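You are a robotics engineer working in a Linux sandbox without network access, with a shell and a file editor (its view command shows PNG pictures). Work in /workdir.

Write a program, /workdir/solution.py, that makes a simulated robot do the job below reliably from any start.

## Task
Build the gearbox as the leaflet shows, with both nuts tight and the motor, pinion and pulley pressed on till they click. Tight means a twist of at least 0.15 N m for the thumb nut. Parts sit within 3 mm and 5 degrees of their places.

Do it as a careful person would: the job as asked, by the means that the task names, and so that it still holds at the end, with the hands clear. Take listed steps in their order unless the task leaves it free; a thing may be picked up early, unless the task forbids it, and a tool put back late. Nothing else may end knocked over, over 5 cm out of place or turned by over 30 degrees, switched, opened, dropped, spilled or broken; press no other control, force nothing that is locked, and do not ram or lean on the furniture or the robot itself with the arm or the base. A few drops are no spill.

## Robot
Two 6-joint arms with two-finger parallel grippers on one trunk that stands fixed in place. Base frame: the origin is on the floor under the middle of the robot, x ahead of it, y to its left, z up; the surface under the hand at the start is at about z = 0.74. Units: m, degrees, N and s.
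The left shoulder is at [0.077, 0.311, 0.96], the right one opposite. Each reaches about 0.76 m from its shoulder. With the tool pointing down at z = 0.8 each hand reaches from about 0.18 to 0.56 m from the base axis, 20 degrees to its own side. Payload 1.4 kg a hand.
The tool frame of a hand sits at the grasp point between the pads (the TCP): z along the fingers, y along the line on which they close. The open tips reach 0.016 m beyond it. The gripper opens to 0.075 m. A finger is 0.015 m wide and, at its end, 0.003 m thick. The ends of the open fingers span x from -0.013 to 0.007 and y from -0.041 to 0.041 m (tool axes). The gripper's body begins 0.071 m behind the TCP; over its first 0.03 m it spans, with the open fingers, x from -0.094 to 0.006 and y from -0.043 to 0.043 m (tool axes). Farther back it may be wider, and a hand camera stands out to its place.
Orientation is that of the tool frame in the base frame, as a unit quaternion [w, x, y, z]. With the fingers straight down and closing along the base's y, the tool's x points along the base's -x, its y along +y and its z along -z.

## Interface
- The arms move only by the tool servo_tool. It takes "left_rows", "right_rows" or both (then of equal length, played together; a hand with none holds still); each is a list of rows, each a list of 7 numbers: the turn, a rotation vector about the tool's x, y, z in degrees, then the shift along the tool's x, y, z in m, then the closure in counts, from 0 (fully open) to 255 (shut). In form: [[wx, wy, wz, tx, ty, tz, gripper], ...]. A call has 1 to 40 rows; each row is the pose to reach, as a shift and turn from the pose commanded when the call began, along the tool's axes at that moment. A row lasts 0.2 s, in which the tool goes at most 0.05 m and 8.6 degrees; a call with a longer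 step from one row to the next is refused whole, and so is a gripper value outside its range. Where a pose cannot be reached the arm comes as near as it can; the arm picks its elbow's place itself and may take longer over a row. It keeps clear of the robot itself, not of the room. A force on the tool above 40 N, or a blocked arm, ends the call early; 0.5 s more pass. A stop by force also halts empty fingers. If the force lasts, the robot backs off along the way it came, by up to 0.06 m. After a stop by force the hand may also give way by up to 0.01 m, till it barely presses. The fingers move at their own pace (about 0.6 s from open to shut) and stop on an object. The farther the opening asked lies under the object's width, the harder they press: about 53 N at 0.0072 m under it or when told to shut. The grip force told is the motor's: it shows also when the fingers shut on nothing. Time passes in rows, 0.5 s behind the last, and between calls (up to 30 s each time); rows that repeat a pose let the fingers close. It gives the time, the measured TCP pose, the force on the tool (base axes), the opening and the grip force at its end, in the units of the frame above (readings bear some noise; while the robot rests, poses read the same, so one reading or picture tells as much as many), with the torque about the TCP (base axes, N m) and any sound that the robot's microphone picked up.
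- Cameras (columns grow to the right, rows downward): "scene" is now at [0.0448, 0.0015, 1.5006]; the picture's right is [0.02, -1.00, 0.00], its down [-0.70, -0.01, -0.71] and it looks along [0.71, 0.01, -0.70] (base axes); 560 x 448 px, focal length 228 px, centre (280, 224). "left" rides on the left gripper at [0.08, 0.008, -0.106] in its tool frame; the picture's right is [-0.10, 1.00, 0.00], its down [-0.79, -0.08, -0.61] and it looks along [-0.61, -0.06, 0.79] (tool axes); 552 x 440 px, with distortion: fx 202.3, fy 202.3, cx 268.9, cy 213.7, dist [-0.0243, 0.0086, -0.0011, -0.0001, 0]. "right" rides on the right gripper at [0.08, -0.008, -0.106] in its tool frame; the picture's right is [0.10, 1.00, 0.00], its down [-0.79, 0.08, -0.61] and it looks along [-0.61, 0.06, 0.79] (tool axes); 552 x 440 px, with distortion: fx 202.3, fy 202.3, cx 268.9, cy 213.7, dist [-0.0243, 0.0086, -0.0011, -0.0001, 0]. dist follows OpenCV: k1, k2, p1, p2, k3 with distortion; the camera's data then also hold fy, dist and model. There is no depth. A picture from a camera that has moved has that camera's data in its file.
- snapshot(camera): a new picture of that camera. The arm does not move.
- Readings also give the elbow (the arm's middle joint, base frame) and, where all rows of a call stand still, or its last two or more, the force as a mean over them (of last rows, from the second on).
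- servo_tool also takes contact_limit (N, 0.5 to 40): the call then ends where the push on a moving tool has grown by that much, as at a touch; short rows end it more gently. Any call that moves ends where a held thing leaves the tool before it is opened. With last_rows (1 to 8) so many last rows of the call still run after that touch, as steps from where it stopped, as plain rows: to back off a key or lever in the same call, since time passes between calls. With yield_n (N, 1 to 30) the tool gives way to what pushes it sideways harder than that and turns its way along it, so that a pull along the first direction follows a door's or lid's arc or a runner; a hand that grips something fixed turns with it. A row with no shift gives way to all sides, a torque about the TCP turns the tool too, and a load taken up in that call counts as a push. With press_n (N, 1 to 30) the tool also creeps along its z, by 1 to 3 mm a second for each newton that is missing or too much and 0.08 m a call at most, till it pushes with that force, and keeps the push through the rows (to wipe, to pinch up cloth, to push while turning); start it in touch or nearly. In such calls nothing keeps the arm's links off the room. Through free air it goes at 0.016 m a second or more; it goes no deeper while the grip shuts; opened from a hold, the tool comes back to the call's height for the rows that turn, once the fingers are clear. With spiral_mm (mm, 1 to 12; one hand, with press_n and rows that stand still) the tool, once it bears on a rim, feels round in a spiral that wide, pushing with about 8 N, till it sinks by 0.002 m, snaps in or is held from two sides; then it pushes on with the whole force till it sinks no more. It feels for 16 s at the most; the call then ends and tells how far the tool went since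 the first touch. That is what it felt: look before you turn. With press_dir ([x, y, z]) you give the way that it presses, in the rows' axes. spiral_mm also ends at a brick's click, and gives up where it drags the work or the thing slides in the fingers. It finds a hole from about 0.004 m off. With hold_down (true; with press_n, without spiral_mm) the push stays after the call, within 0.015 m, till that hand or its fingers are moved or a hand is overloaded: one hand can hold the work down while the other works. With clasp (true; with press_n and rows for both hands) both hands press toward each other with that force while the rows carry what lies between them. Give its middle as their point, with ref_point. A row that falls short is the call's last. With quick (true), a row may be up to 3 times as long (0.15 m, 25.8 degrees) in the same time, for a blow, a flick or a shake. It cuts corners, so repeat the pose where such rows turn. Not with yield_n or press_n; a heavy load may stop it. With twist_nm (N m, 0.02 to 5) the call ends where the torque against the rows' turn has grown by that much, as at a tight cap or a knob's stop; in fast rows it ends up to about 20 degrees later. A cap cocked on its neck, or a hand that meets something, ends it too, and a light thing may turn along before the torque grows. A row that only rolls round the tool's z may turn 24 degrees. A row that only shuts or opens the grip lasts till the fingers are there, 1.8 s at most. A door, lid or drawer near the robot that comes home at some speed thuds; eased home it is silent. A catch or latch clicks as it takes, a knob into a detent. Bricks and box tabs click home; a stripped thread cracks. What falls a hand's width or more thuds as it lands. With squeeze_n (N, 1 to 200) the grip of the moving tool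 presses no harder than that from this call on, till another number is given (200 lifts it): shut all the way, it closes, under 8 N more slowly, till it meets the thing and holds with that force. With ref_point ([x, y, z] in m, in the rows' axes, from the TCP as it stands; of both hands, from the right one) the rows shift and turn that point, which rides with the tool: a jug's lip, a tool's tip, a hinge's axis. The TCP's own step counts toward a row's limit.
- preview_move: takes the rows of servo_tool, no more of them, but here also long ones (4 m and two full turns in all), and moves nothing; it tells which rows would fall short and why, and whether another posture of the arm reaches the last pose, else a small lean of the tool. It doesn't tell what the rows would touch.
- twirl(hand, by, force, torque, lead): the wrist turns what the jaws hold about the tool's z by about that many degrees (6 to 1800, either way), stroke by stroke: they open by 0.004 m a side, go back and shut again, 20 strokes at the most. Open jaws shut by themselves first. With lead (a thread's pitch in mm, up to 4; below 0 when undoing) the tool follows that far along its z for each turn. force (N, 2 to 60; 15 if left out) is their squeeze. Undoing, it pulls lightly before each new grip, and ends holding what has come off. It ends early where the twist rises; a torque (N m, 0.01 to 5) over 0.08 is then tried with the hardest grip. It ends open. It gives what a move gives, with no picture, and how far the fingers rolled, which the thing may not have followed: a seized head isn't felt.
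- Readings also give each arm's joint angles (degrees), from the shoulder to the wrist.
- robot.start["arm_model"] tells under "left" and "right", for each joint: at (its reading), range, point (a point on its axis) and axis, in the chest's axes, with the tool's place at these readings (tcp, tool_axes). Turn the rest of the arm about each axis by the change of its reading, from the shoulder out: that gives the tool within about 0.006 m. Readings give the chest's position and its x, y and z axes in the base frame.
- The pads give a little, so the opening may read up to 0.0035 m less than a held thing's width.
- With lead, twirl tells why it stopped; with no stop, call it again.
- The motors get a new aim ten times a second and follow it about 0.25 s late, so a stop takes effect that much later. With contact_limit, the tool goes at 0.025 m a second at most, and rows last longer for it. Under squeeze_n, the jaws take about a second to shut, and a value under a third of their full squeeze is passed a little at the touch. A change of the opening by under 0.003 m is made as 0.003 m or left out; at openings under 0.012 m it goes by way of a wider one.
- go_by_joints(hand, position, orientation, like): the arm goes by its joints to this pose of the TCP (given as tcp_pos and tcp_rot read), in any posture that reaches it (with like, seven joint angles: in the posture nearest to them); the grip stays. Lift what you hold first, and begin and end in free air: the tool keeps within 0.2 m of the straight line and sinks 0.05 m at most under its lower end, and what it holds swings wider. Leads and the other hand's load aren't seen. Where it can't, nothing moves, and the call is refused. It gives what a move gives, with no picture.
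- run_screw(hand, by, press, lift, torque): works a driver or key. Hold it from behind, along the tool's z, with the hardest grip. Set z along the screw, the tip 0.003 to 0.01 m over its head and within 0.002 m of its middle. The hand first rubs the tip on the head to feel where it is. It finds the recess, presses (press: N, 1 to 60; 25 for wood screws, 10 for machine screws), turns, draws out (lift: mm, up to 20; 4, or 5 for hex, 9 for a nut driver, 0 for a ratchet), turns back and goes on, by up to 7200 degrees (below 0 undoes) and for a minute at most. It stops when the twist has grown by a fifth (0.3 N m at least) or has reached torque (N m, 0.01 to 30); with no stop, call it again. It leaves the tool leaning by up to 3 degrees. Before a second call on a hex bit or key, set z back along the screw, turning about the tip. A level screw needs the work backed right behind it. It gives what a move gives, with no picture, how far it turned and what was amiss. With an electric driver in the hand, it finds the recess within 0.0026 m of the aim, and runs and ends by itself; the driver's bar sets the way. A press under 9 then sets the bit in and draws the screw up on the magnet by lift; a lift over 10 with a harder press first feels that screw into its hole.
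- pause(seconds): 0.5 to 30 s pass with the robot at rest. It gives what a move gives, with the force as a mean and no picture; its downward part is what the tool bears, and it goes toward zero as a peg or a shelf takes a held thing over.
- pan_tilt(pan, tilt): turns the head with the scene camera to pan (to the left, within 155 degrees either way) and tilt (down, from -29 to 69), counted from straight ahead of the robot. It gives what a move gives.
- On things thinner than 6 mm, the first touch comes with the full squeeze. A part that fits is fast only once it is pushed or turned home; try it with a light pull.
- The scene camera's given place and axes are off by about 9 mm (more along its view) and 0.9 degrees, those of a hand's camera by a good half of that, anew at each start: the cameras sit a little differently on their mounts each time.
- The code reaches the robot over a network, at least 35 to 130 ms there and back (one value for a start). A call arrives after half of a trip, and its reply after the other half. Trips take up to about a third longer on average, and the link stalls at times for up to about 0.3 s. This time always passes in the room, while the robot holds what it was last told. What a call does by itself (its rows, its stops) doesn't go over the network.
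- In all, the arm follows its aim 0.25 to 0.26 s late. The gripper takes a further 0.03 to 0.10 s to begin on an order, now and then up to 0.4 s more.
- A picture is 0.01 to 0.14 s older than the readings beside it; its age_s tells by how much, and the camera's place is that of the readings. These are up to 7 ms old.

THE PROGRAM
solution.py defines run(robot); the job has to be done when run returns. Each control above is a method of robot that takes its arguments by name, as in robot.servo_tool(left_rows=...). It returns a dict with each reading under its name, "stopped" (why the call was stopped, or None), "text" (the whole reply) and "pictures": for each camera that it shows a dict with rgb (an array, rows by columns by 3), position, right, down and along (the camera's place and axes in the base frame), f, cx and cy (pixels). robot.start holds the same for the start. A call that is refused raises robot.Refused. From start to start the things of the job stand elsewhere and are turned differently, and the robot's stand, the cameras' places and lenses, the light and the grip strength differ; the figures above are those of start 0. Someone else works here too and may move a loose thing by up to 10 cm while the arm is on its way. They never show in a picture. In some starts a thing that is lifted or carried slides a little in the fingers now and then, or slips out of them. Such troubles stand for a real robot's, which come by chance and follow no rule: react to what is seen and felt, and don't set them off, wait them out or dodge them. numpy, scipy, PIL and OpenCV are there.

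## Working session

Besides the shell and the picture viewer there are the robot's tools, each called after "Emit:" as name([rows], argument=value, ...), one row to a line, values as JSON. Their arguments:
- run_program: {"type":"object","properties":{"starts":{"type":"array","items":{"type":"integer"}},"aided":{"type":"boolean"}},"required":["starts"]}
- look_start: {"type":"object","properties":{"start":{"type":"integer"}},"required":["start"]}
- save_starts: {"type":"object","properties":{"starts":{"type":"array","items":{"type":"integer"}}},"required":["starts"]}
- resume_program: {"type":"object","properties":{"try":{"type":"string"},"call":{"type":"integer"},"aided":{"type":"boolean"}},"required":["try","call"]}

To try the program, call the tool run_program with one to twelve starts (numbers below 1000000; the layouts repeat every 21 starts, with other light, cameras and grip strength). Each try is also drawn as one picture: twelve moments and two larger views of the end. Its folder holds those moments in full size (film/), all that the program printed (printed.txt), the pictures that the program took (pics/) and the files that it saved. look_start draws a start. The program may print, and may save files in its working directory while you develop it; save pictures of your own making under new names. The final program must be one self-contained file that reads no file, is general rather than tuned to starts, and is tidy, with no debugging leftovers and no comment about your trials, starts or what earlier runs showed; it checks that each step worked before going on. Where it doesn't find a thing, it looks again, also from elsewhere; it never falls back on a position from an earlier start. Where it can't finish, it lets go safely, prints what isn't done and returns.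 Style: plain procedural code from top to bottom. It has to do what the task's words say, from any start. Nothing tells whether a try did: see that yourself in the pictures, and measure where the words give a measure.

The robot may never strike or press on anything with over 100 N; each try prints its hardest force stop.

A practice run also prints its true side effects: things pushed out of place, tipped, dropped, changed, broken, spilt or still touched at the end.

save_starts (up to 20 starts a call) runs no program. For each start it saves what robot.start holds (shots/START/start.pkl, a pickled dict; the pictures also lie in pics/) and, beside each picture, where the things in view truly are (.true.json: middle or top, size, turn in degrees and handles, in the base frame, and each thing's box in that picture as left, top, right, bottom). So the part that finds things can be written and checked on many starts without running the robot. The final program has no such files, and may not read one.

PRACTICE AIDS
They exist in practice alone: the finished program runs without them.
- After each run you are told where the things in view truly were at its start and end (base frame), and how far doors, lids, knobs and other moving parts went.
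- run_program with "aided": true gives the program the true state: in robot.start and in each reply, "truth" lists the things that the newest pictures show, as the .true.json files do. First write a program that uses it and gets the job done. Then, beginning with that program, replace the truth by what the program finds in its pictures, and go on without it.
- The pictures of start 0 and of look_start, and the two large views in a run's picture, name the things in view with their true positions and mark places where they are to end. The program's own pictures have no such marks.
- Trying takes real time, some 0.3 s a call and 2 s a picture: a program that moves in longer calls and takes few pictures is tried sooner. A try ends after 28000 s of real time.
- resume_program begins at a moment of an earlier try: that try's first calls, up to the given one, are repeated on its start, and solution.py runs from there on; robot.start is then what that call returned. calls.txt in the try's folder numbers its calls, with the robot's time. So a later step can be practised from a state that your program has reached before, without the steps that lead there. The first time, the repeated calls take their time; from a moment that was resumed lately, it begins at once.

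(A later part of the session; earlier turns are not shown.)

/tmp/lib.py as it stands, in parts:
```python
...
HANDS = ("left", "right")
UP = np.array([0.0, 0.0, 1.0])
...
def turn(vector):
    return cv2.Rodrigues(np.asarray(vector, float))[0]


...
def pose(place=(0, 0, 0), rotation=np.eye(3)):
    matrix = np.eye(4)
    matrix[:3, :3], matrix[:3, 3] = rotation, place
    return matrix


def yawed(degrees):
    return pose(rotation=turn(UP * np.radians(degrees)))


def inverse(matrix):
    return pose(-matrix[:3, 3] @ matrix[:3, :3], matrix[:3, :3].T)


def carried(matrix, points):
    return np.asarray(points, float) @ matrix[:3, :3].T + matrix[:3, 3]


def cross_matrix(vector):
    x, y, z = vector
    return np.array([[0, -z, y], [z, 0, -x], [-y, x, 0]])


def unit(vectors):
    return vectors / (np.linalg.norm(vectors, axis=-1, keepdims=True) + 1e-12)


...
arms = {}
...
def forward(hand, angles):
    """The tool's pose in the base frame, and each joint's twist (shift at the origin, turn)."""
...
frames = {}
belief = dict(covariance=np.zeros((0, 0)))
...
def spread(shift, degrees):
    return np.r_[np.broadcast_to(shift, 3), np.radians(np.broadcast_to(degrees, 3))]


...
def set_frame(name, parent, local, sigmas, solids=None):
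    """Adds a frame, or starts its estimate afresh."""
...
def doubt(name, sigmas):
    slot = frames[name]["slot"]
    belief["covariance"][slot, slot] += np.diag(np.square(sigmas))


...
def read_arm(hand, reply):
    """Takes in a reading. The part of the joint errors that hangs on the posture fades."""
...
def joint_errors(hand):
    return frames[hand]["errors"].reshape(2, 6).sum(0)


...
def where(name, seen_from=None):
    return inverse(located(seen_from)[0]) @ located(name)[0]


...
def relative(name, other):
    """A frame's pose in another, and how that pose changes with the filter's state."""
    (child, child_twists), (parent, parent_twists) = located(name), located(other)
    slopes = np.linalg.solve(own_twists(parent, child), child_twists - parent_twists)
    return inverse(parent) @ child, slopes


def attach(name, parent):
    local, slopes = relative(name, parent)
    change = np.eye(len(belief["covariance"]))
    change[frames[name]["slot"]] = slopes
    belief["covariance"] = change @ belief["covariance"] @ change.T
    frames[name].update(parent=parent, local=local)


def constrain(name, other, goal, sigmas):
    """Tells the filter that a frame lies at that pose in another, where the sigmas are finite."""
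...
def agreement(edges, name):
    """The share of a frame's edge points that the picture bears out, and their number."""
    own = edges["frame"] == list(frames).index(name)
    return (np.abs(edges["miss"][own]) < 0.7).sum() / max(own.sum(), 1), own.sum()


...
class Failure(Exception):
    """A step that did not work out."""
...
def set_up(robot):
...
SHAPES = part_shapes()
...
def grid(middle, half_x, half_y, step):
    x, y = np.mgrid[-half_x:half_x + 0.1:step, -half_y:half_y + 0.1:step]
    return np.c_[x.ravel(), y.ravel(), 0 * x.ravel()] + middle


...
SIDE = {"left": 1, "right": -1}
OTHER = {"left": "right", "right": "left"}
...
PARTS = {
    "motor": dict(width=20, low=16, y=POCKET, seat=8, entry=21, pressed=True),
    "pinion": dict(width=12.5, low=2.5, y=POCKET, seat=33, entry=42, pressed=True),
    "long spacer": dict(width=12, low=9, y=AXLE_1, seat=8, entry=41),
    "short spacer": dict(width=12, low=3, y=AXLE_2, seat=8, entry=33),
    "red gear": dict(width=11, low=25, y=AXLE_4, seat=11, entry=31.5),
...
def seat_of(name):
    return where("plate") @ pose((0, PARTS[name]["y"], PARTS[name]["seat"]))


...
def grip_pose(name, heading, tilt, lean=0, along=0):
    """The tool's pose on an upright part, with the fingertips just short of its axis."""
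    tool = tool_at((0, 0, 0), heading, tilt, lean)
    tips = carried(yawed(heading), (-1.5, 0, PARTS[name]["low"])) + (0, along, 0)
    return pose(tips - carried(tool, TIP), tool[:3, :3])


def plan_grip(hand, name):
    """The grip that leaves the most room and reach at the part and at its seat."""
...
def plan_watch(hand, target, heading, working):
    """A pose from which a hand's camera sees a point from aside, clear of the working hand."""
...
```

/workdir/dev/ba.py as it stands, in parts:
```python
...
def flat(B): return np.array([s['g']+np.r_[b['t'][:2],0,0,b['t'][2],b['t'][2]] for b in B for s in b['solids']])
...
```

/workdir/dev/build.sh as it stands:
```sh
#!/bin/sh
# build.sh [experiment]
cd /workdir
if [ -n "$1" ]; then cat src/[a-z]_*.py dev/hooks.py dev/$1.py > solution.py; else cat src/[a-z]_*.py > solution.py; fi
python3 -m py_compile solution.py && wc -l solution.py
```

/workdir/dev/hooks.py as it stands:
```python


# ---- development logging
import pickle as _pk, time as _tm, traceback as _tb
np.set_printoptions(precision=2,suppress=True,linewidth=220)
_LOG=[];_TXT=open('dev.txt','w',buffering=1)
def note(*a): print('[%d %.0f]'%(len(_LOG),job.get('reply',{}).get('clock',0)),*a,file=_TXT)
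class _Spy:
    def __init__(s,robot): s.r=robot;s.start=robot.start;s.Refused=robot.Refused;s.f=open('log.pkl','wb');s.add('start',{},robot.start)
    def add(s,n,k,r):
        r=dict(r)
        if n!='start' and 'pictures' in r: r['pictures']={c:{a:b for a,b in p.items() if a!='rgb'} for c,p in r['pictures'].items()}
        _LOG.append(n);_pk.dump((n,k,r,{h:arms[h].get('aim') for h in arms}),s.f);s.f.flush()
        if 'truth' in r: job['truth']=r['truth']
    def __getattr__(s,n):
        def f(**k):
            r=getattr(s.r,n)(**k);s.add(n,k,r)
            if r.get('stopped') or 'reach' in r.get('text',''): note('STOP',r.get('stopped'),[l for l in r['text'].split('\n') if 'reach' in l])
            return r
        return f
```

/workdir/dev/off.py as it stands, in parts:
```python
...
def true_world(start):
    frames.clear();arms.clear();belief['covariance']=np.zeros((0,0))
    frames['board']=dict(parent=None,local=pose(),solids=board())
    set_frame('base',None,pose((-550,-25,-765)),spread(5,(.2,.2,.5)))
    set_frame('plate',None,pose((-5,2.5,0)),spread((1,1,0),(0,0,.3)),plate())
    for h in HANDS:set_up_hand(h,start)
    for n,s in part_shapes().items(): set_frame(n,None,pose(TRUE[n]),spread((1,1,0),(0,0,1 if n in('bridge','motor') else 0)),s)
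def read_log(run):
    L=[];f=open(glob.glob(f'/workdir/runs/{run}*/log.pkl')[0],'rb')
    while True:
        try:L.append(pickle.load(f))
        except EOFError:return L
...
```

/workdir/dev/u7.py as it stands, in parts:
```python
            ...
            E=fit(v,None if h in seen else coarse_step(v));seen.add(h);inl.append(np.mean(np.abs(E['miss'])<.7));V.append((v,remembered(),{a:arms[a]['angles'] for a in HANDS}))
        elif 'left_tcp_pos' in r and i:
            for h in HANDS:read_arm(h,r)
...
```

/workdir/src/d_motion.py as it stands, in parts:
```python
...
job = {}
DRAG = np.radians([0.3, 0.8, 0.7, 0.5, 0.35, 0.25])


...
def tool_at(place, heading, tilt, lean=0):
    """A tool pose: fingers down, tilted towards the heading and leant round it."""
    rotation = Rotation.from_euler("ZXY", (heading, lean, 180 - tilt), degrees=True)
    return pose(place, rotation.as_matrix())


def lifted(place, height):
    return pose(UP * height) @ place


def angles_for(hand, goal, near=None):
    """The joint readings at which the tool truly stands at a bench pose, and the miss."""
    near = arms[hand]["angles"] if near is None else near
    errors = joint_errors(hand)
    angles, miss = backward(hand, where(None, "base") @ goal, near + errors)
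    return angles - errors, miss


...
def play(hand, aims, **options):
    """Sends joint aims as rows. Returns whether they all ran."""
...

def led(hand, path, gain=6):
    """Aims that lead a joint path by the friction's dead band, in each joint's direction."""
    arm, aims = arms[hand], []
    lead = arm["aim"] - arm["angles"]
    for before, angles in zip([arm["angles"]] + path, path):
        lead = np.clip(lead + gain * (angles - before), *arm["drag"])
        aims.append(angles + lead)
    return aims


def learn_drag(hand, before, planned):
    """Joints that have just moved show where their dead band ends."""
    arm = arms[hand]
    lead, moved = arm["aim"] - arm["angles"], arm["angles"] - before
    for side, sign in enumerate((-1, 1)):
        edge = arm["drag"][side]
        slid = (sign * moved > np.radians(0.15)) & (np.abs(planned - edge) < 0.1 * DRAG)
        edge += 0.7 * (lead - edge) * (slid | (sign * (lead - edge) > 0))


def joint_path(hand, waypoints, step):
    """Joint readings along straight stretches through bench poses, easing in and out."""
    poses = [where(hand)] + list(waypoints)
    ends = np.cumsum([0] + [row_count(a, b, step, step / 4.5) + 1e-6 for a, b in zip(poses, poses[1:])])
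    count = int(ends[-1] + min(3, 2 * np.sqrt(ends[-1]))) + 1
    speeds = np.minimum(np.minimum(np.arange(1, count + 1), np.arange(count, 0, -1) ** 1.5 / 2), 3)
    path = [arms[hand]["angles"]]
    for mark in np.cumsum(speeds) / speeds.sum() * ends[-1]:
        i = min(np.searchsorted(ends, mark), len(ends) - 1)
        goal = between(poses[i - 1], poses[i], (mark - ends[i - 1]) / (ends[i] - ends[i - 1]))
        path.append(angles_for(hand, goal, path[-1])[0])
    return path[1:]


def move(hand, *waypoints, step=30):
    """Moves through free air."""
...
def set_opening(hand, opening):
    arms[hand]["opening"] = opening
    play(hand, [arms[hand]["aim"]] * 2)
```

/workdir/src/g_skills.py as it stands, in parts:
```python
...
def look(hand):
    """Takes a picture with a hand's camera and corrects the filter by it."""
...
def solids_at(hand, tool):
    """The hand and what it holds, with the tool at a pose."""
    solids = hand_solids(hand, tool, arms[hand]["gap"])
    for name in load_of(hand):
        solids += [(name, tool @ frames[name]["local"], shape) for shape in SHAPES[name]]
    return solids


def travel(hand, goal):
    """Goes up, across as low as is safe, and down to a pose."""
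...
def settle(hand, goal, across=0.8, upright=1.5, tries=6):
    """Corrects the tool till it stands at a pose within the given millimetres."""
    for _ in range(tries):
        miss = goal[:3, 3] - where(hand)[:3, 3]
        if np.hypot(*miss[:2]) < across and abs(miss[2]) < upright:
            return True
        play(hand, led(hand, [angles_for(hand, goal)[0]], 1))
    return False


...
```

View /tmp/a.png

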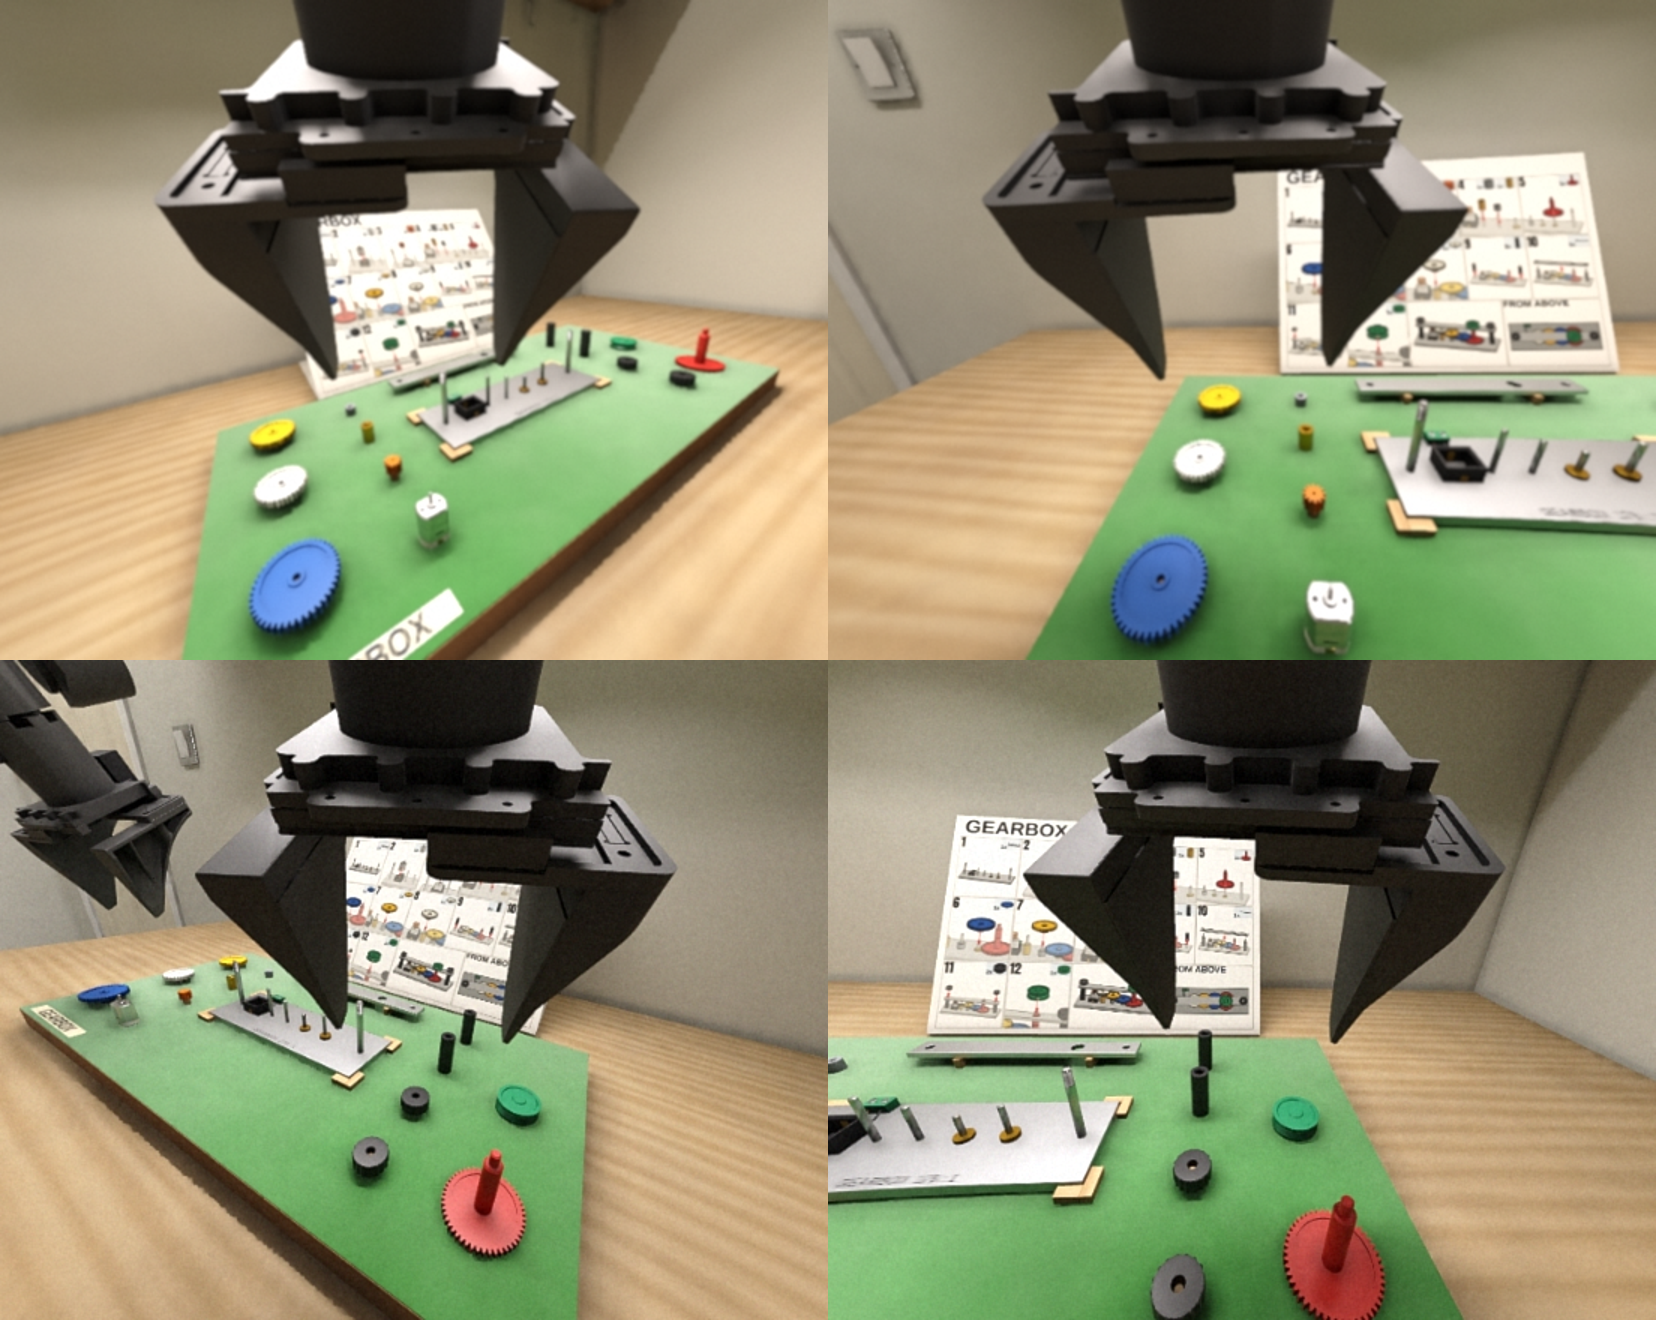

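```bash
cd /workdir/dev && cat > v1.py <<'E'
from off import *
import matplotlib; matplotlib.use('Agg'); import matplotlib.pyplot as plt
fig,ax=plt.subplots(2,3,figsize=(15,9))
for run in ['008_start1','008_start5']:
    L=read_log(run);true_world(L[0][2]);X=[];Y=[]
    for n,k,r,aim in L[3:]:
        if 'left_tcp_pos' not in r: continue
        read_arm('left',r)
        if aim['left'] is None: continue
        X.append((arms['left']['angles'].copy(),aim['left'],np.r_[r['left_ft_force'],r['left_moment']],n,k))
    A=[];T=[]
    for i in range(len(X)-1):
        q,_,W,n,k=X[i];aim=X[i+1][1]
        tool,tw=forward('left',q);tw[:3]-=cross_matrix(tool[:3,3])@tw[3:];tw[:3]/=1000
        A.append(aim-q);T.append(-tw.T@W)
    A=np.array(A);T=np.array(T)
    for j in range(6):
        p=np.polyfit(A[:,j],T[:,j],1);print(run,j,p,np.std(T[:,j]-np.polyval(p,A[:,j])))
        ax.flat[j].plot(np.degrees(A[:,j]),T[:,j],'.');ax.flat[j].grid(True)
plt.savefig('/tmp/a.png',dpi=70)
E
python3 v1.py; sed -n 1,60p ../runs/008_start1/dev.txt | cut -c1-170 | tail -45
```

```text
[20 34]   seen [-78.88  59.26   4.44] [ 0.01 -0.04 -0.05]
[21 36] push 5 tip [-78.13  58.9    0.97] lead [ 0.01  0.63  0.28 -0.14 -0.04 -0.02] F [0.  0.  1.4] M [0.02, 0.05, -0.01]
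[22 37] push 10 tip [-76.96  58.57   0.67] lead [ 0.07  1.28  0.4  -0.63  0.04  0.05] F [-1.2  0.7  3.5] M [0.02, 0.08, -0.02]
[23 38] push 15 tip [-74.86  57.16   0.36] lead [ 0.    1.84  0.49 -0.7  -0.08 -0.04] F [-1.8  1.7  4.6] M [0.01, 0.13, 0.01]
[24 38]   seen [-74.31  56.85   0.95] [-0.09 -0.07 -0.  ]
[25 39] push 20 tip [-71.39  55.31   0.63] lead [ 0.03  2.37  0.66 -0.54  0.01  0.05] F [-1.7  2.2  6.6] M [0.02, 0.15, 0.02]
[26 40] push 25 tip [-68.35  53.76   0.41] lead [ 0.04  2.89  0.76 -0.38 -0.03 -0.08] F [-3.6  2.5  8.4] M [0.04, 0.13, 0.01]
[27 42] back 25 tip [-68.02  53.57   0.41] lead [ 0.02  2.86  0.74 -0.24 -0.07 -0.08] F [-4.8, 2.9, 9.3]
[28 43] back 15 tip [-68.1   53.37   0.7 ] lead [-0.01  1.33  0.53  1.54 -0.05  0.03] F [-1.3, 0.6, 5.0]
[29 44] back 5 tip [-69.1   54.14   1.91] lead [0.05 0.08 0.24 2.83 0.04 0.02] F [3.5, -0.9, -1.0]
[30 45] back -5 tip [-78.87  59.72   2.35] lead [ 0.06 -0.57 -0.08  1.23 -0.01 -0.02] F [2.3, -0.8, -1.3]
[42 56] push 0 tip [ 12.97 -29.85   8.79] lead [-0.06  0.07  0.09 -0.25  0.03 -0.16] F [ 3.1 -1.8  0.1] M [0.01, 0.01, 0.07]
[43 56]   seen [ 11.84 -31.21   8.88] [ 0.03  0.02 -0.24]
[44 58] push 5 tip [ 12.97 -31.73   8.78] lead [-0.21  0.59  0.14 -0.5   0.09 -0.08] F [-1.5  1.4  0.5] M [0.0, 0.0, -0.01]
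[45 59] push 10 tip [ 14.48 -32.32   7.97] lead [-0.2   0.81  0.61 -0.93  0.02 -0.13] F [-2.5  0.7  1.7] M [0.04, 0.08, 0.0]
[46 60] push 15 tip [ 15.43 -32.83   7.67] lead [-0.19  1.37  0.49 -0.99  0.05 -0.09] F [-3.7  1.8  3.1] M [0.04, 0.08, -0.01]
[47 60]   seen [ 15.43 -33.29   8.89] [-0.06 -0.08  0.01]
[48 62] push 20 tip [ 18.37 -34.76   8.75] lead [-0.18  1.77  0.84 -0.98  0.11 -0.16] F [-3.6  1.7  4.2] M [0.09, 0.1, 0.02]
[49 63] push 25 tip [ 20.5  -36.08   8.13] lead [-0.19  2.13  0.91 -0.82  0.04 -0.23] F [-4.5  2.8  4.7] M [0.06, 0.1, 0.05]
[50 64] push 30 tip [ 23.39 -37.7    7.99] lead [-0.2   2.45  1.12 -0.62 -0.02 -0.15] F [-2.4  1.2  6. ] M [0.08, 0.12, 0.03]
[51 64]   seen [ 23.22 -37.81   8.91] [-0.1  -0.06  0.04]
[52 66] back 30 tip [ 23.34 -37.81   9.  ] lead [-0.2   2.64  0.94 -0.51 -0.04 -0.31] F [-3.6, 1.7, 8.1]
[53 67] back 20 tip [ 23.03 -37.82   9.5 ] lead [-0.18  1.71  0.47  0.9   0.12 -0.23] F [-2.6, 1.8, 4.7]
[54 68] back 10 tip [ 23.05 -37.72  10.4 ] lead [-0.17  0.8   0.07  2.22  0.12 -0.22] F [-0.6, -0.2, 1.1]
[55 69] back 0 tip [ 20.62 -36.6   11.19] lead [-0.23 -0.07 -0.07  2.47  0.06 -0.22] F [2.3, -1.9, -1.0]
[59 74] jump [ 0.31 -1.43  1.48] [-0.21 -0.97  0.51 -0.72 -0.3  -0.33] 0.7999999999999972
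[60 74] jump [-0.34  0.62  1.02] [ 0.14 -0.89 -0.14 -0.09  0.29  0.04] 0.9000000000000057
[61 75] jump [-0.19  1.21 -0.27] [ 0.03 -0.69 -1.13  1.17  0.08  0.2 ] 0.7999999999999972
[62 76] jump [-0.12 -0.79 -1.35] [-0.09 -0.3  -0.49  0.14  0.08 -0.03] 0.8999999999999915
[63 77] jump [-2.11  1.84 -2.35] [ 0.   -0.08  0.12 -0.17 -0.06  0.02] 0.9000000000000057
[64 78] jump [ 1.05 -0.97  0.29] [-0.2   0.18  0.26  0.23 -0.32  0.07] 0.7999999999999972
[65 79] jump [-0.06 -0.87  0.01] [ 0.11  0.26  0.26 -0.57  0.09  0.02] 0.9000000000000057
[66 80] jump [0.72 0.8  0.11] [ 0.2   0.24  0.35 -0.78  0.19 -0.01] 0.8999999999999915
[67 80] jump [ 0.13 -0.2   0.41] [ 0.06  0.2   0.35 -0.74  0.27 -0.02] 0.9000000000000057
[68 81] jump [-0.93  1.26 -0.14] [0.05 0.21 0.03 0.03 0.1  0.14] 0.7999999999999972
[69 83] clock: 82.6
left_tcp_pos: [0.548, 0.0594, 0.8696]
left_tcp_rot: [0.294, 0.275, 0.913, -0.068]
left_ft_force: [2.3, -0.9, -0.3]
left_mean force: [2.5, -0.81, 0.82]
left_moment: [0.0, 0.02, -0.01]
left_finger_gap: 0.0
left_finger_force: 40.1
left_joint angles: [26.1, 42.4, 0.0, 76.0, 26.6, 87.9, -6.7]
left_elbow: [0.238, 0.2129, 1.1551]Traceback (most recent call last):
  File "/workdir/dev/v1.py", line 2, in <module>
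    import matplotlib; matplotlib.use('Agg'); import matplotlib.pyplot as plt
    ^^^^^^^^^^^^^^^^^
ModuleNotFoundError: No module named 'matplotlib'
```

View /tmp/a.png

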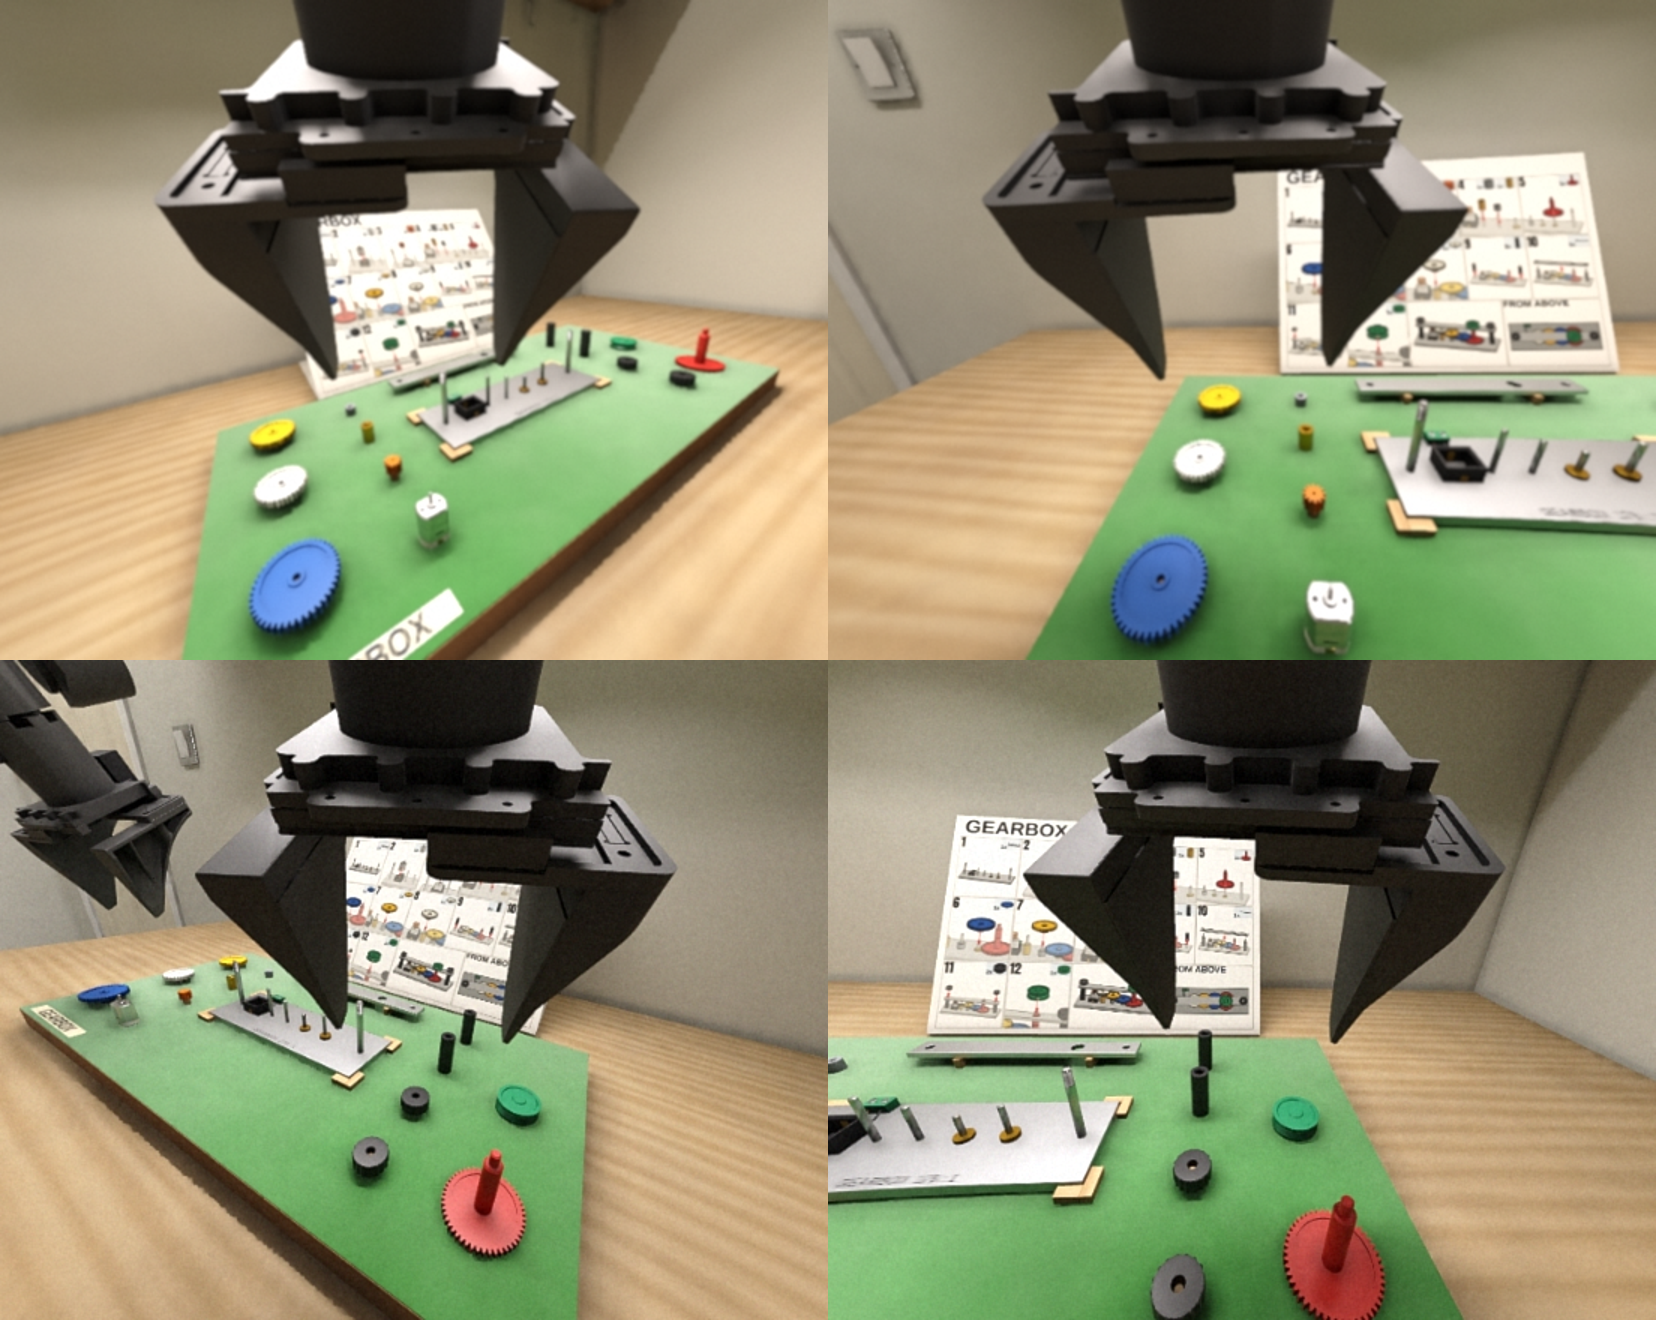

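```bash
cd /workdir/dev && sed -i '/matplotlib/d;/plt\./d;/ax\.flat/d' v1.py && cat >> v1.py <<'E'
    if run[-1]=='5':
        for a,t in list(zip(A,T))[8:45]: print(np.degrees(a),t)
E
python3 v1.py
```

```text
008_start1 0 [37.1   0.04] 0.3080720869152526
008_start1 1 [46.5   0.19] 0.7244942009622263
008_start1 2 [60.82  0.09] 0.9607427708516452
008_start1 3 [13.7   0.06] 0.7936783856214883
008_start1 4 [ 0.5  -0.02] 0.11213033229885733
008_start1 5 [10.15  0.01] 0.04449315816935591
008_start5 0 [26.99  0.03] 0.25870334169752063
008_start5 1 [53.56  0.08] 0.8226732818980816
008_start5 2 [61.16 -0.12] 1.0126918269258611
008_start5 3 [ 2.12 -0.12] 0.9155383050621322
008_start5 4 [-2.72 -0.02] 0.08686476224942571
008_start5 5 [6.22 0.  ] 0.04332355898140966
[ 0.29 -0.03  0.45 -0.46  0.12  0.54] [ 0.45  0.19  0.58  0.34 -0.18  0.05]
[ 0.1   0.38  0.17 -0.66  0.11  0.14] [ 0.11 -0.31 -1.02 -0.67 -0.04  0.05]
[ 0.03  0.77  0.14 -0.52  0.14  0.2 ] [-0.14  0.55 -0.37 -0.44  0.08 -0.  ]
[ 0.08  1.33  0.42 -1.11  0.21  0.25] [ 0.09  0.75 -0.16 -0.36 -0.    0.04]
[ 0.06  1.93  0.49 -1.26  0.27  0.25] [ 0.15  1.74  0.46 -0.17 -0.07 -0.  ]
[ 0.1   2.46  0.69 -1.36  0.17  0.2 ] [ 0.28  2.78  0.82 -0.15 -0.12  0.04]
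[ 0.08  3.01  0.76 -1.33  0.21  0.23] [ 0.02  3.43  0.81 -0.29 -0.04  0.01]
[ 0.05  3.61  0.65 -0.96  0.16  0.27] [ 0.43  4.53  1.39 -0.1  -0.19  0.05]
[ 0.07  3.39  1.06 -1.1   0.2   0.19] [ 0.01  4.1   0.99 -0.3  -0.05  0.02]
[0.13 1.93 0.87 0.55 0.2  0.13] [-0.14  2.59  1.21  0.28  0.03 -0.05]
[0.13 0.59 0.46 2.42 0.16 0.14] [-0.17  0.6   0.83  0.45  0.05 -0.04]
[ 0.21 -0.28  0.1   1.87  0.19  0.21] [ 0.06 -0.26  0.62  0.55  0.01 -0.02]
[ 0.21 -0.58 -0.77  0.52  0.24  0.09] [ 0.61 -0.78 -0.05  0.25 -0.2   0.11]
[ 0.13  0.74 -0.26 -0.15 -0.29 -0.25] [-0.23 -0.52 -1.6  -1.54  0.08  0.02]
[ 0.11  0.6   0.05 -0.59 -0.02 -0.14] [ 0.38 -0.65 -1.09 -0.93 -0.11  0.02]
[ 0.07  0.6   0.21  0.17  0.03 -0.11] [-0.1   1.43  1.13  0.55  0.01  0.01]
[-0.02  0.7  -0.63  0.48 -0.38 -0.05] [ 0.36 -1.43 -2.31 -1.85 -0.12  0.09]
[-0.03  0.27  0.63 -0.59 -0.36 -0.07] [ 0.31 -1.34 -3.03 -2.78 -0.12  0.07]
[-0.02 -0.19  0.56 -0.36 -0.3  -0.07] [-0.3   0.11  0.63  0.67  0.09 -0.03]
[-0.02  0.09  0.34 -0.41 -0.13  0.11] [ 0.25  0.28  0.66  0.62 -0.06 -0.01]
[ 0.09  0.58  0.28 -0.23 -0.03  0.12] [ 0.08  0.96  1.9   1.62 -0.05  0.01]
[-0.04  0.89  0.36 -0.52 -0.12  0.02] [ 0.23  1.5   0.64 -0.07 -0.04  0.03]
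[ 0.03  1.38  0.45 -0.82 -0.03  0.09] [ 0.13  1.11  0.03 -0.56 -0.05 -0.02]
[-0.04  1.78  0.67 -0.93 -0.09  0.01] [ 0.13  1.78  0.73 -0.1  -0.06 -0.  ]
[-0.09  2.12  0.86 -0.98 -0.1   0.11] [-0.31  2.76  1.42  0.19  0.06  0.01]
[-0.08  2.5   1.   -0.9  -0.2  -0.06] [-0.23  2.55  0.95 -0.22  0.04 -0.04]
[-0.05  3.23  0.54 -0.59  0.03  0.09] [-0.15  3.11  0.38 -1.08  0.05 -0.01]
[-0.05  3.22  0.55 -0.59  0.03  0.09] [ 0.04  3.39  0.49 -1.09 -0.01 -0.  ]
[-0.06  2.07  0.62  0.39  0.06  0.07] [ 0.25  1.42 -0.54 -1.29 -0.09  0.03]
[-0.15  1.15  0.24  1.66 -0.09  0.02] [ 0.04 -0.06 -2.04 -2.22  0.02  0.01]
[-0.06  0.12  0.26  2.08  0.01  0.06] [-0.27  0.47  0.17 -0.01  0.11  0.02]
[-0.06 -0.41 -0.43  2.27 -0.07 -0.01] [-0.58 -0.06  0.49  0.62  0.16 -0.05]
[-0.18 -0.73 -1.23  0.8  -0.22 -0.06] [-0.22 -2.47 -1.79 -0.74  0.05 -0.  ]
[-0.28 -0.82 -0.89 -0.55 -0.4  -0.29] [ 0.1  -0.68  0.47  0.76 -0.08 -0.08]
[-0.28 -1.06 -0.13 -0.45 -0.33 -0.33] [-0.21 -1.57 -1.61 -0.85  0.07 -0.04]
[-0.15 -1.    0.46 -0.27 -0.23 -0.36] [ 0.47  0.14  0.84  0.78 -0.18  0.  ]
[-0.01 -0.91  0.28 -0.17 -0.15 -0.12] [ 0.42  0.31  1.16  0.99 -0.12 -0.02]
```

```bash
cd /workdir && python3 - <<'E'
import re
s=open('src/d_motion.py').read()
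old=s[s.index('def led('):s.index('def joint_path')]
new='''def led(hand, path, gain=6):
    """Aims that lead a joint path by the friction's dead band, in each joint's direction."""
    arm, aims = arms[hand], []
    lead = arm["aim"] - arm["angles"]
    for before, angles in zip([arm["angles"]] + path, path):
        lead = np.clip(lead + gain * (angles - before), *arm["drag"])
        aims.append(angles + lead)
    return aims


def learn_drag(hand, before, planned):
    """Joints that have just moved show where their dead band ends."""
    arm = arms[hand]
    lead, moved = arm["aim"] - arm["angles"], arm["angles"] - before
    for side, sign in enumerate((-1, 1)):
        edge = arm["drag"][side]
        slid = (sign * moved > np.radians(0.15)) & (np.abs(planned - edge) < 0.1 * DRAG)
        edge += 0.4 * np.clip(lead - edge, -DRAG, DRAG) * (slid | (sign * (lead - edge) > 0))
    middle, half = arm["drag"].mean(0), np.diff(arm["drag"], axis=0)[0] / 2
    half = np.clip(half, 0.6 * DRAG, 1.8 * DRAG)
    arm["drag"] = np.array([middle - half, middle + half])


def strain(hand, point, force, twist=(0, 0, 0)):
    """The lead of the soft joints that exerts a force (N) at a bench point, and a twist (N m)."""
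    base = where(None, "base")
    twists = forward(hand, arms[hand]["angles"] + joint_errors(hand))[1]
    force, twist = base[:3, :3] @ force, base[:3, :3] @ twist
    wrench = np.r_[force / 1000, np.cross(carried(base, point), force) / 1000 + twist]
    return wrench @ twists / STIFFNESS


'''
s=s.replace(old,new)
s=s.replace('DRAG = np.radians([0.3, 0.8, 0.7, 0.5, 0.35, 0.25])','DRAG = np.radians([0.3, 0.8, 0.7, 0.5, 0.35, 0.25])\nSTIFFNESS = np.array([80, 80, 80, 10, 10, 10])')
open('src/d_motion.py','w').write(s)
s=open('src/g_skills.py').read()
s=s.replace('''        play(hand, led(hand, [angles_for(hand, goal)[0]], 1))
    return False''','''        before, angles = arms[hand]["angles"], angles_for(hand, goal)[0]
        aim = led(hand, [angles], 1)[0]
        play(hand, [aim])
        learn_drag(hand, before, aim - angles)
    return False''')
open('src/g_skills.py','w').write(s)
E
cat > src/h_parts.py <<'E'


# ---------------------------------------------------------------- handling parts

def height_of(name):
    return max(shape["corners"][:, 2].max() for shape in SHAPES[name])


def heading_of(tool):
    return np.degrees(np.arctan2(-tool[0, 1], tool[1, 1]))


def standing(name):
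    """A part's pose, without its turn if it is round."""
    return where(name) if name in ("motor", "bridge") else pose(where(name)[:3, 3])


def take_hold(hand, name):
    """Tells the filter that the part now rides between the pads."""
    if name not in ("motor", "bridge"):
        frames[name]["local"] = standing(name) @ yawed(heading_of(where(hand)))
    attach(name, hand)
    doubt(name, spread((0.4, 2, 0.4), (2, 1, 2)))
    local = frames[name]["local"]
    axis = unit(local[:3, 2] * (1, 0, 1))
    square = pose(local[:3, 3] * (1, 0, 1), turn(np.cross(local[:3, 2], axis)) @ local[:3, :3])
    constrain(name, hand, square, spread((np.inf, 0.15, np.inf), (0.4, np.inf, 0.4)))


def pick(hand, name, grip):
    part = PARTS[name]
    arms[hand]["opening"] = min(part["width"] + 16, 75)
    above = height_of(name) - part["low"] + 10
    travel(hand, lifted(standing(name) @ grip, above))
    look(hand)
    settle(hand, lifted(standing(name) @ grip, above), 2, 4)
    move(hand, lifted(standing(name) @ grip, 1), step=10)
    look(hand)
    settle(hand, standing(name) @ grip, 1.2, 1.2)
    note('pick', name, where(name)[:3, 3], 'off', where(hand)[:3, 3] - (standing(name) @ grip)[:3, 3])
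    set_opening(hand, 0)
    note('gap', arms[hand]["gap"], job["reply"][hand + "_finger_force"])
    if abs(arms[hand]["gap"] - part["width"] + 1) > 3.5:
        raise Failure("the fingers missed the " + name)
    take_hold(hand, name)
    move(hand, lifted(where(hand), 20), step=10)


def tool_over(hand, name, height):
    """The tool's pose that holds a part upright over its seat, with its foot at a height."""
    goal = lifted(seat_of(name), height - PARTS[name]["seat"])
    if name not in ("motor", "bridge"):
        goal = goal @ yawed(arms[hand]["heading"])
    return goal @ inverse(frames[name]["local"])


def offset_of(name):
    """How far a part's foot is from its seat."""
    return where(name)[:3, 3] - seat_of(name)[:3, 3]


def watch(hand, target, heading, working):
    goal = plan_watch(hand, target, heading, working)
    if goal is not None:
        arms[hand]["opening"] = 75
        travel(hand, goal)
        look(hand)


def retire(hand):
    travel(hand, tool_at((-110, SIDE[hand] * 230, 135), 0, 30))
E
cat > dev/x3.py <<'E'
TRUE={'blue gear':(-85,245,0),'white gear':(-3,245,0),'yellow gear':(79,245,0),'motor':(-95,165,0),'pinion':(-35,165,8),'long spacer':(25,165,0),'short spacer':(85,165,0),'bridge':(100,2.5,10),
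 'first nut':(-95,-170,0),'second nut':(-35,-170,0),'first sleeve':(25,-170,0),'second sleeve':(85,-170,0),'red gear':(-85,-245,0),'pulley':(10,-245,0)}
TN={'blue gear':'blue double gear','white gear':'white double gear','yellow gear':'yellow double gear','motor':'gearbox motor','pinion':'pinion gear','bridge':'bridge bar','first nut':'thumb nut','second nut':'thumb nut','first sleeve':'pillar sleeve','second sleeve':'pillar sleeve','red gear':'red output gear','pulley':'output pulley'}
def truth(name):
    c=carried(where(name),(0,0,height_of(name)/2))
    ts=[(np.array(t['centre'])*1000-(550,25,765),t['tilt'],t['yaw']) for t in job.get('truth',[]) if t['name']==TN.get(name,name)]
    if not ts: return ''
    t=min(ts,key=lambda t:np.linalg.norm(t[0]-c))
    return 'err %s tilt %s yaw %s'%(c-t[0],t[1],t[2])
def tilt_of(name): return np.degrees(where(name)[:2,2])
def both(h,name,tag):
    a=look(h);o1=offset_of(name);b=look(OTHER[h])
    ag=[np.round(agreement(v['edges'],name),2) if v['edges'] else None for v in (a,b)]
    sl=relative(name,'plate')[1];sd=np.sqrt(np.diag(sl@belief['covariance']@sl.T))[:3]
    note(tag,o1,offset_of(name),'sd',sd,'tilt',tilt_of(name),*ag,truth(name))
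def dev_start(robot):
    set_up(robot)
    for n in TRUE: set_frame(n,None,pose(TRUE[n]),spread((1,1,0),(0,0,1 if n in('bridge','motor') else 0)),SHAPES[n])
    for h in HANDS:
        move(h, tool_at((-110, SIDE[h] * 190, 135), -SIDE[h] * 20, 30));look(h)
        move(h, tool_at((-50, SIDE[h] * 200, 130), SIDE[h] * 10, 30));look(h)
def status(tag,h,name):
    r=job['reply'];note(tag,offset_of(name),'F',r[h+'_ft_force'],'lead',np.degrees(arms[h]['aim']-arms[h]['angles']),'gap',arms[h]['gap'],[l for l in r['text'].split('\n') if 'sound' in l or 'click' in l or 'hear' in l])
def do(h,name):
    part=PARTS[name];o=OTHER[h]
    _,heading,tilt,room,reach=plan_grip(h,name);note('=====',name,h,heading,tilt,room,reach)
    grip=grip_pose(name,heading,tilt);arms[h]['heading']=heading
    retire(o)
    pick(h,name,grip);look(h);note('lifted',tilt_of(name),truth(name))
    tgt=seat_of(name)[:3,3]*(1,1,0)+UP*part['entry']
    watch(o,tgt,heading,sum([solids_at(h,tool_over(h,name,z)) for z in (part['seat'],part['entry']+30)],[]))
    travel(h,tool_over(h,name,part['entry']+10));both(h,name,'hover')
    dz=part['entry']-part['seat']
    for att in range(4):
        settle(h,tool_over(h,name,part['entry']+3),0.6,1.5);both(h,name,'ready')
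        settle(h,tool_over(h,name,part['entry']+3),0.6,1.5);status('ready2',h,name)
        path=[angles_for(h,tool_over(h,name,part['entry']-d))[0] for d in (-1.5,0,1.5,3,4.5,6)]
        play(h,led(h,path,2));status('down',h,name)
        if offset_of(name)[2]<dz-3: break
        both(h,name,'stuck')
        base=angles_for(h,tool_over(h,name,part['entry']-1))[0]+strain(h,where(name)[:3,3],(0,0,-3))
        for r in (1.5,3):
            aims=[base+angles_for(h,pose((r*np.cos(a),r*np.sin(a),0))@where(h))[0]-arms[h]['angles'] for a in np.arange(12)*np.pi/3]
            play(h,aims+[base]);status('wiggle%g'%r,h,name)
            if offset_of(name)[2]<dz-2: break
        if offset_of(name)[2]<dz-2: break
        move(h,tool_over(h,name,part['entry']+4),step=8)
    else: raise Failure('no entry')
    z=offset_of(name)[2]+part['seat']
    path=[angles_for(h,tool_over(h,name,zz))[0] for zz in np.linspace(z,part['seat'],int((z-part['seat'])/3)+2)[1:]]
    play(h,led(h,path,2));status('seat',h,name)
    for f in (3,6,10,14,18,22,26,30,35) if part.get('pressed') else (3,):
        play(h,[angles_for(h,tool_over(h,name,part['seat']))[0]+strain(h,where(name)[:3,3],(0,0,-f))]*2);status('press%d'%f,h,name)
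        if 'click' in job['reply']['text'] or job['reply']['stopped']: note(job['reply']['text'].split('\n')[:3],list(job['reply']));break
    both(h,name,'pressed')
    play(h,[arms[h]['angles']+arms[h]['drag'].mean(0)]*2);status('relax',h,name)
    attach(name,'plate');doubt(name,spread((.5,.5,2),1))
    set_opening(h,part['width']+7);move(h,lifted(where(h),height_of(name)-part['low']+15),step=10)
    both(h,name,'left')
def run(robot):
    robot=_Spy(robot);dev_start(robot)
    try:
        for h,n in (('left','motor'),('left','pinion'),('left','long spacer'),('left','short spacer'),('right','red gear'),('left','blue gear')): do(h,n)
    except Exception: note(_tb.format_exc())
E
dev/build.sh x3
```

```text
1279 solution.py
```

Emit:
run_program(starts=[1], aided=true)

```text
start 1: the program ran to its end; ended at 296 s after 246 calls; force stops 0; side effects: none; picture: runs/009_start1/film.png
truly, at the start (base frame, m): white double gear middle [0.547, 0.27, 0.772], turned -90.0 degrees; yellow double gear middle [0.629, 0.27, 0.772], turned -90.0 degrees; blue double gear middle [0.465, 0.27, 0.772], turned -90.0 degrees; red output gear middle [0.465, -0.22, 0.79], turned -90.0 degrees; long spacer middle [0.575, 0.19, 0.774], turned -90.0 degrees; short spacer middle [0.635, 0.19, 0.77], turned -90.0 degrees; pillar sleeve middle [0.575, -0.145, 0.785], turned -90.0 degrees; pillar sleeve middle [0.635, -0.145, 0.785], turned -90.0 degrees; bridge bar middle [0.65, 0.027, 0.777], turned -90.0 degrees; gearbox motor middle [0.455, 0.19, 0.782], turned -90.0 degrees; pinion gear middle [0.515, 0.19, 0.778], turned -90.0 degrees; thumb nut middle [0.455, -0.145, 0.772], turned -90.0 degrees; thumb nut middle [0.515, -0.145, 0.772], turned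 -90.0 degrees; output pulley middle [0.56, -0.22, 0.771], turned -90.0 degrees
truly, at the end (base frame, m): blue double gear middle [0.544, 0.012, 0.783], turned -90.0 degrees; red output gear middle [0.544, -0.018, 0.802], turned -90.0 degrees; long spacer middle [0.544, 0.066, 0.782], turned -90.0 degrees; short spacer middle [0.544, 0.04, 0.778], turned -89.0 degrees; pillar sleeve middle [0.575, -0.145, 0.785], turned -90.0 degrees; pillar sleeve middle [0.635, -0.145, 0.785], turned -90.0 degrees; bridge bar middle [0.65, 0.027, 0.777], turned -90.0 degrees; gearbox motor middle [0.544, 0.09, 0.79], turned -90.0 degrees; pinion gear middle [0.544, 0.09, 0.805], turned -88.0 degrees; thumb nut middle [0.455, -0.145, 0.772], turned -90.0 degrees; thumb nut middle [0.515, -0.145, 0.772], turned -90.0 degrees; output pulley middle [0.56, -0.22, 0.771], turned -90.0 degrees; gearbox plate middle [0.544, 0.027, 0.797], turned -90.0 degrees; gearbox board middle [0.55, 0.025, 0.759], turned -90.0 degrees; gearbox leaflet middle [0.819, 0.056, 0.873], turned -92.0 degrees
```

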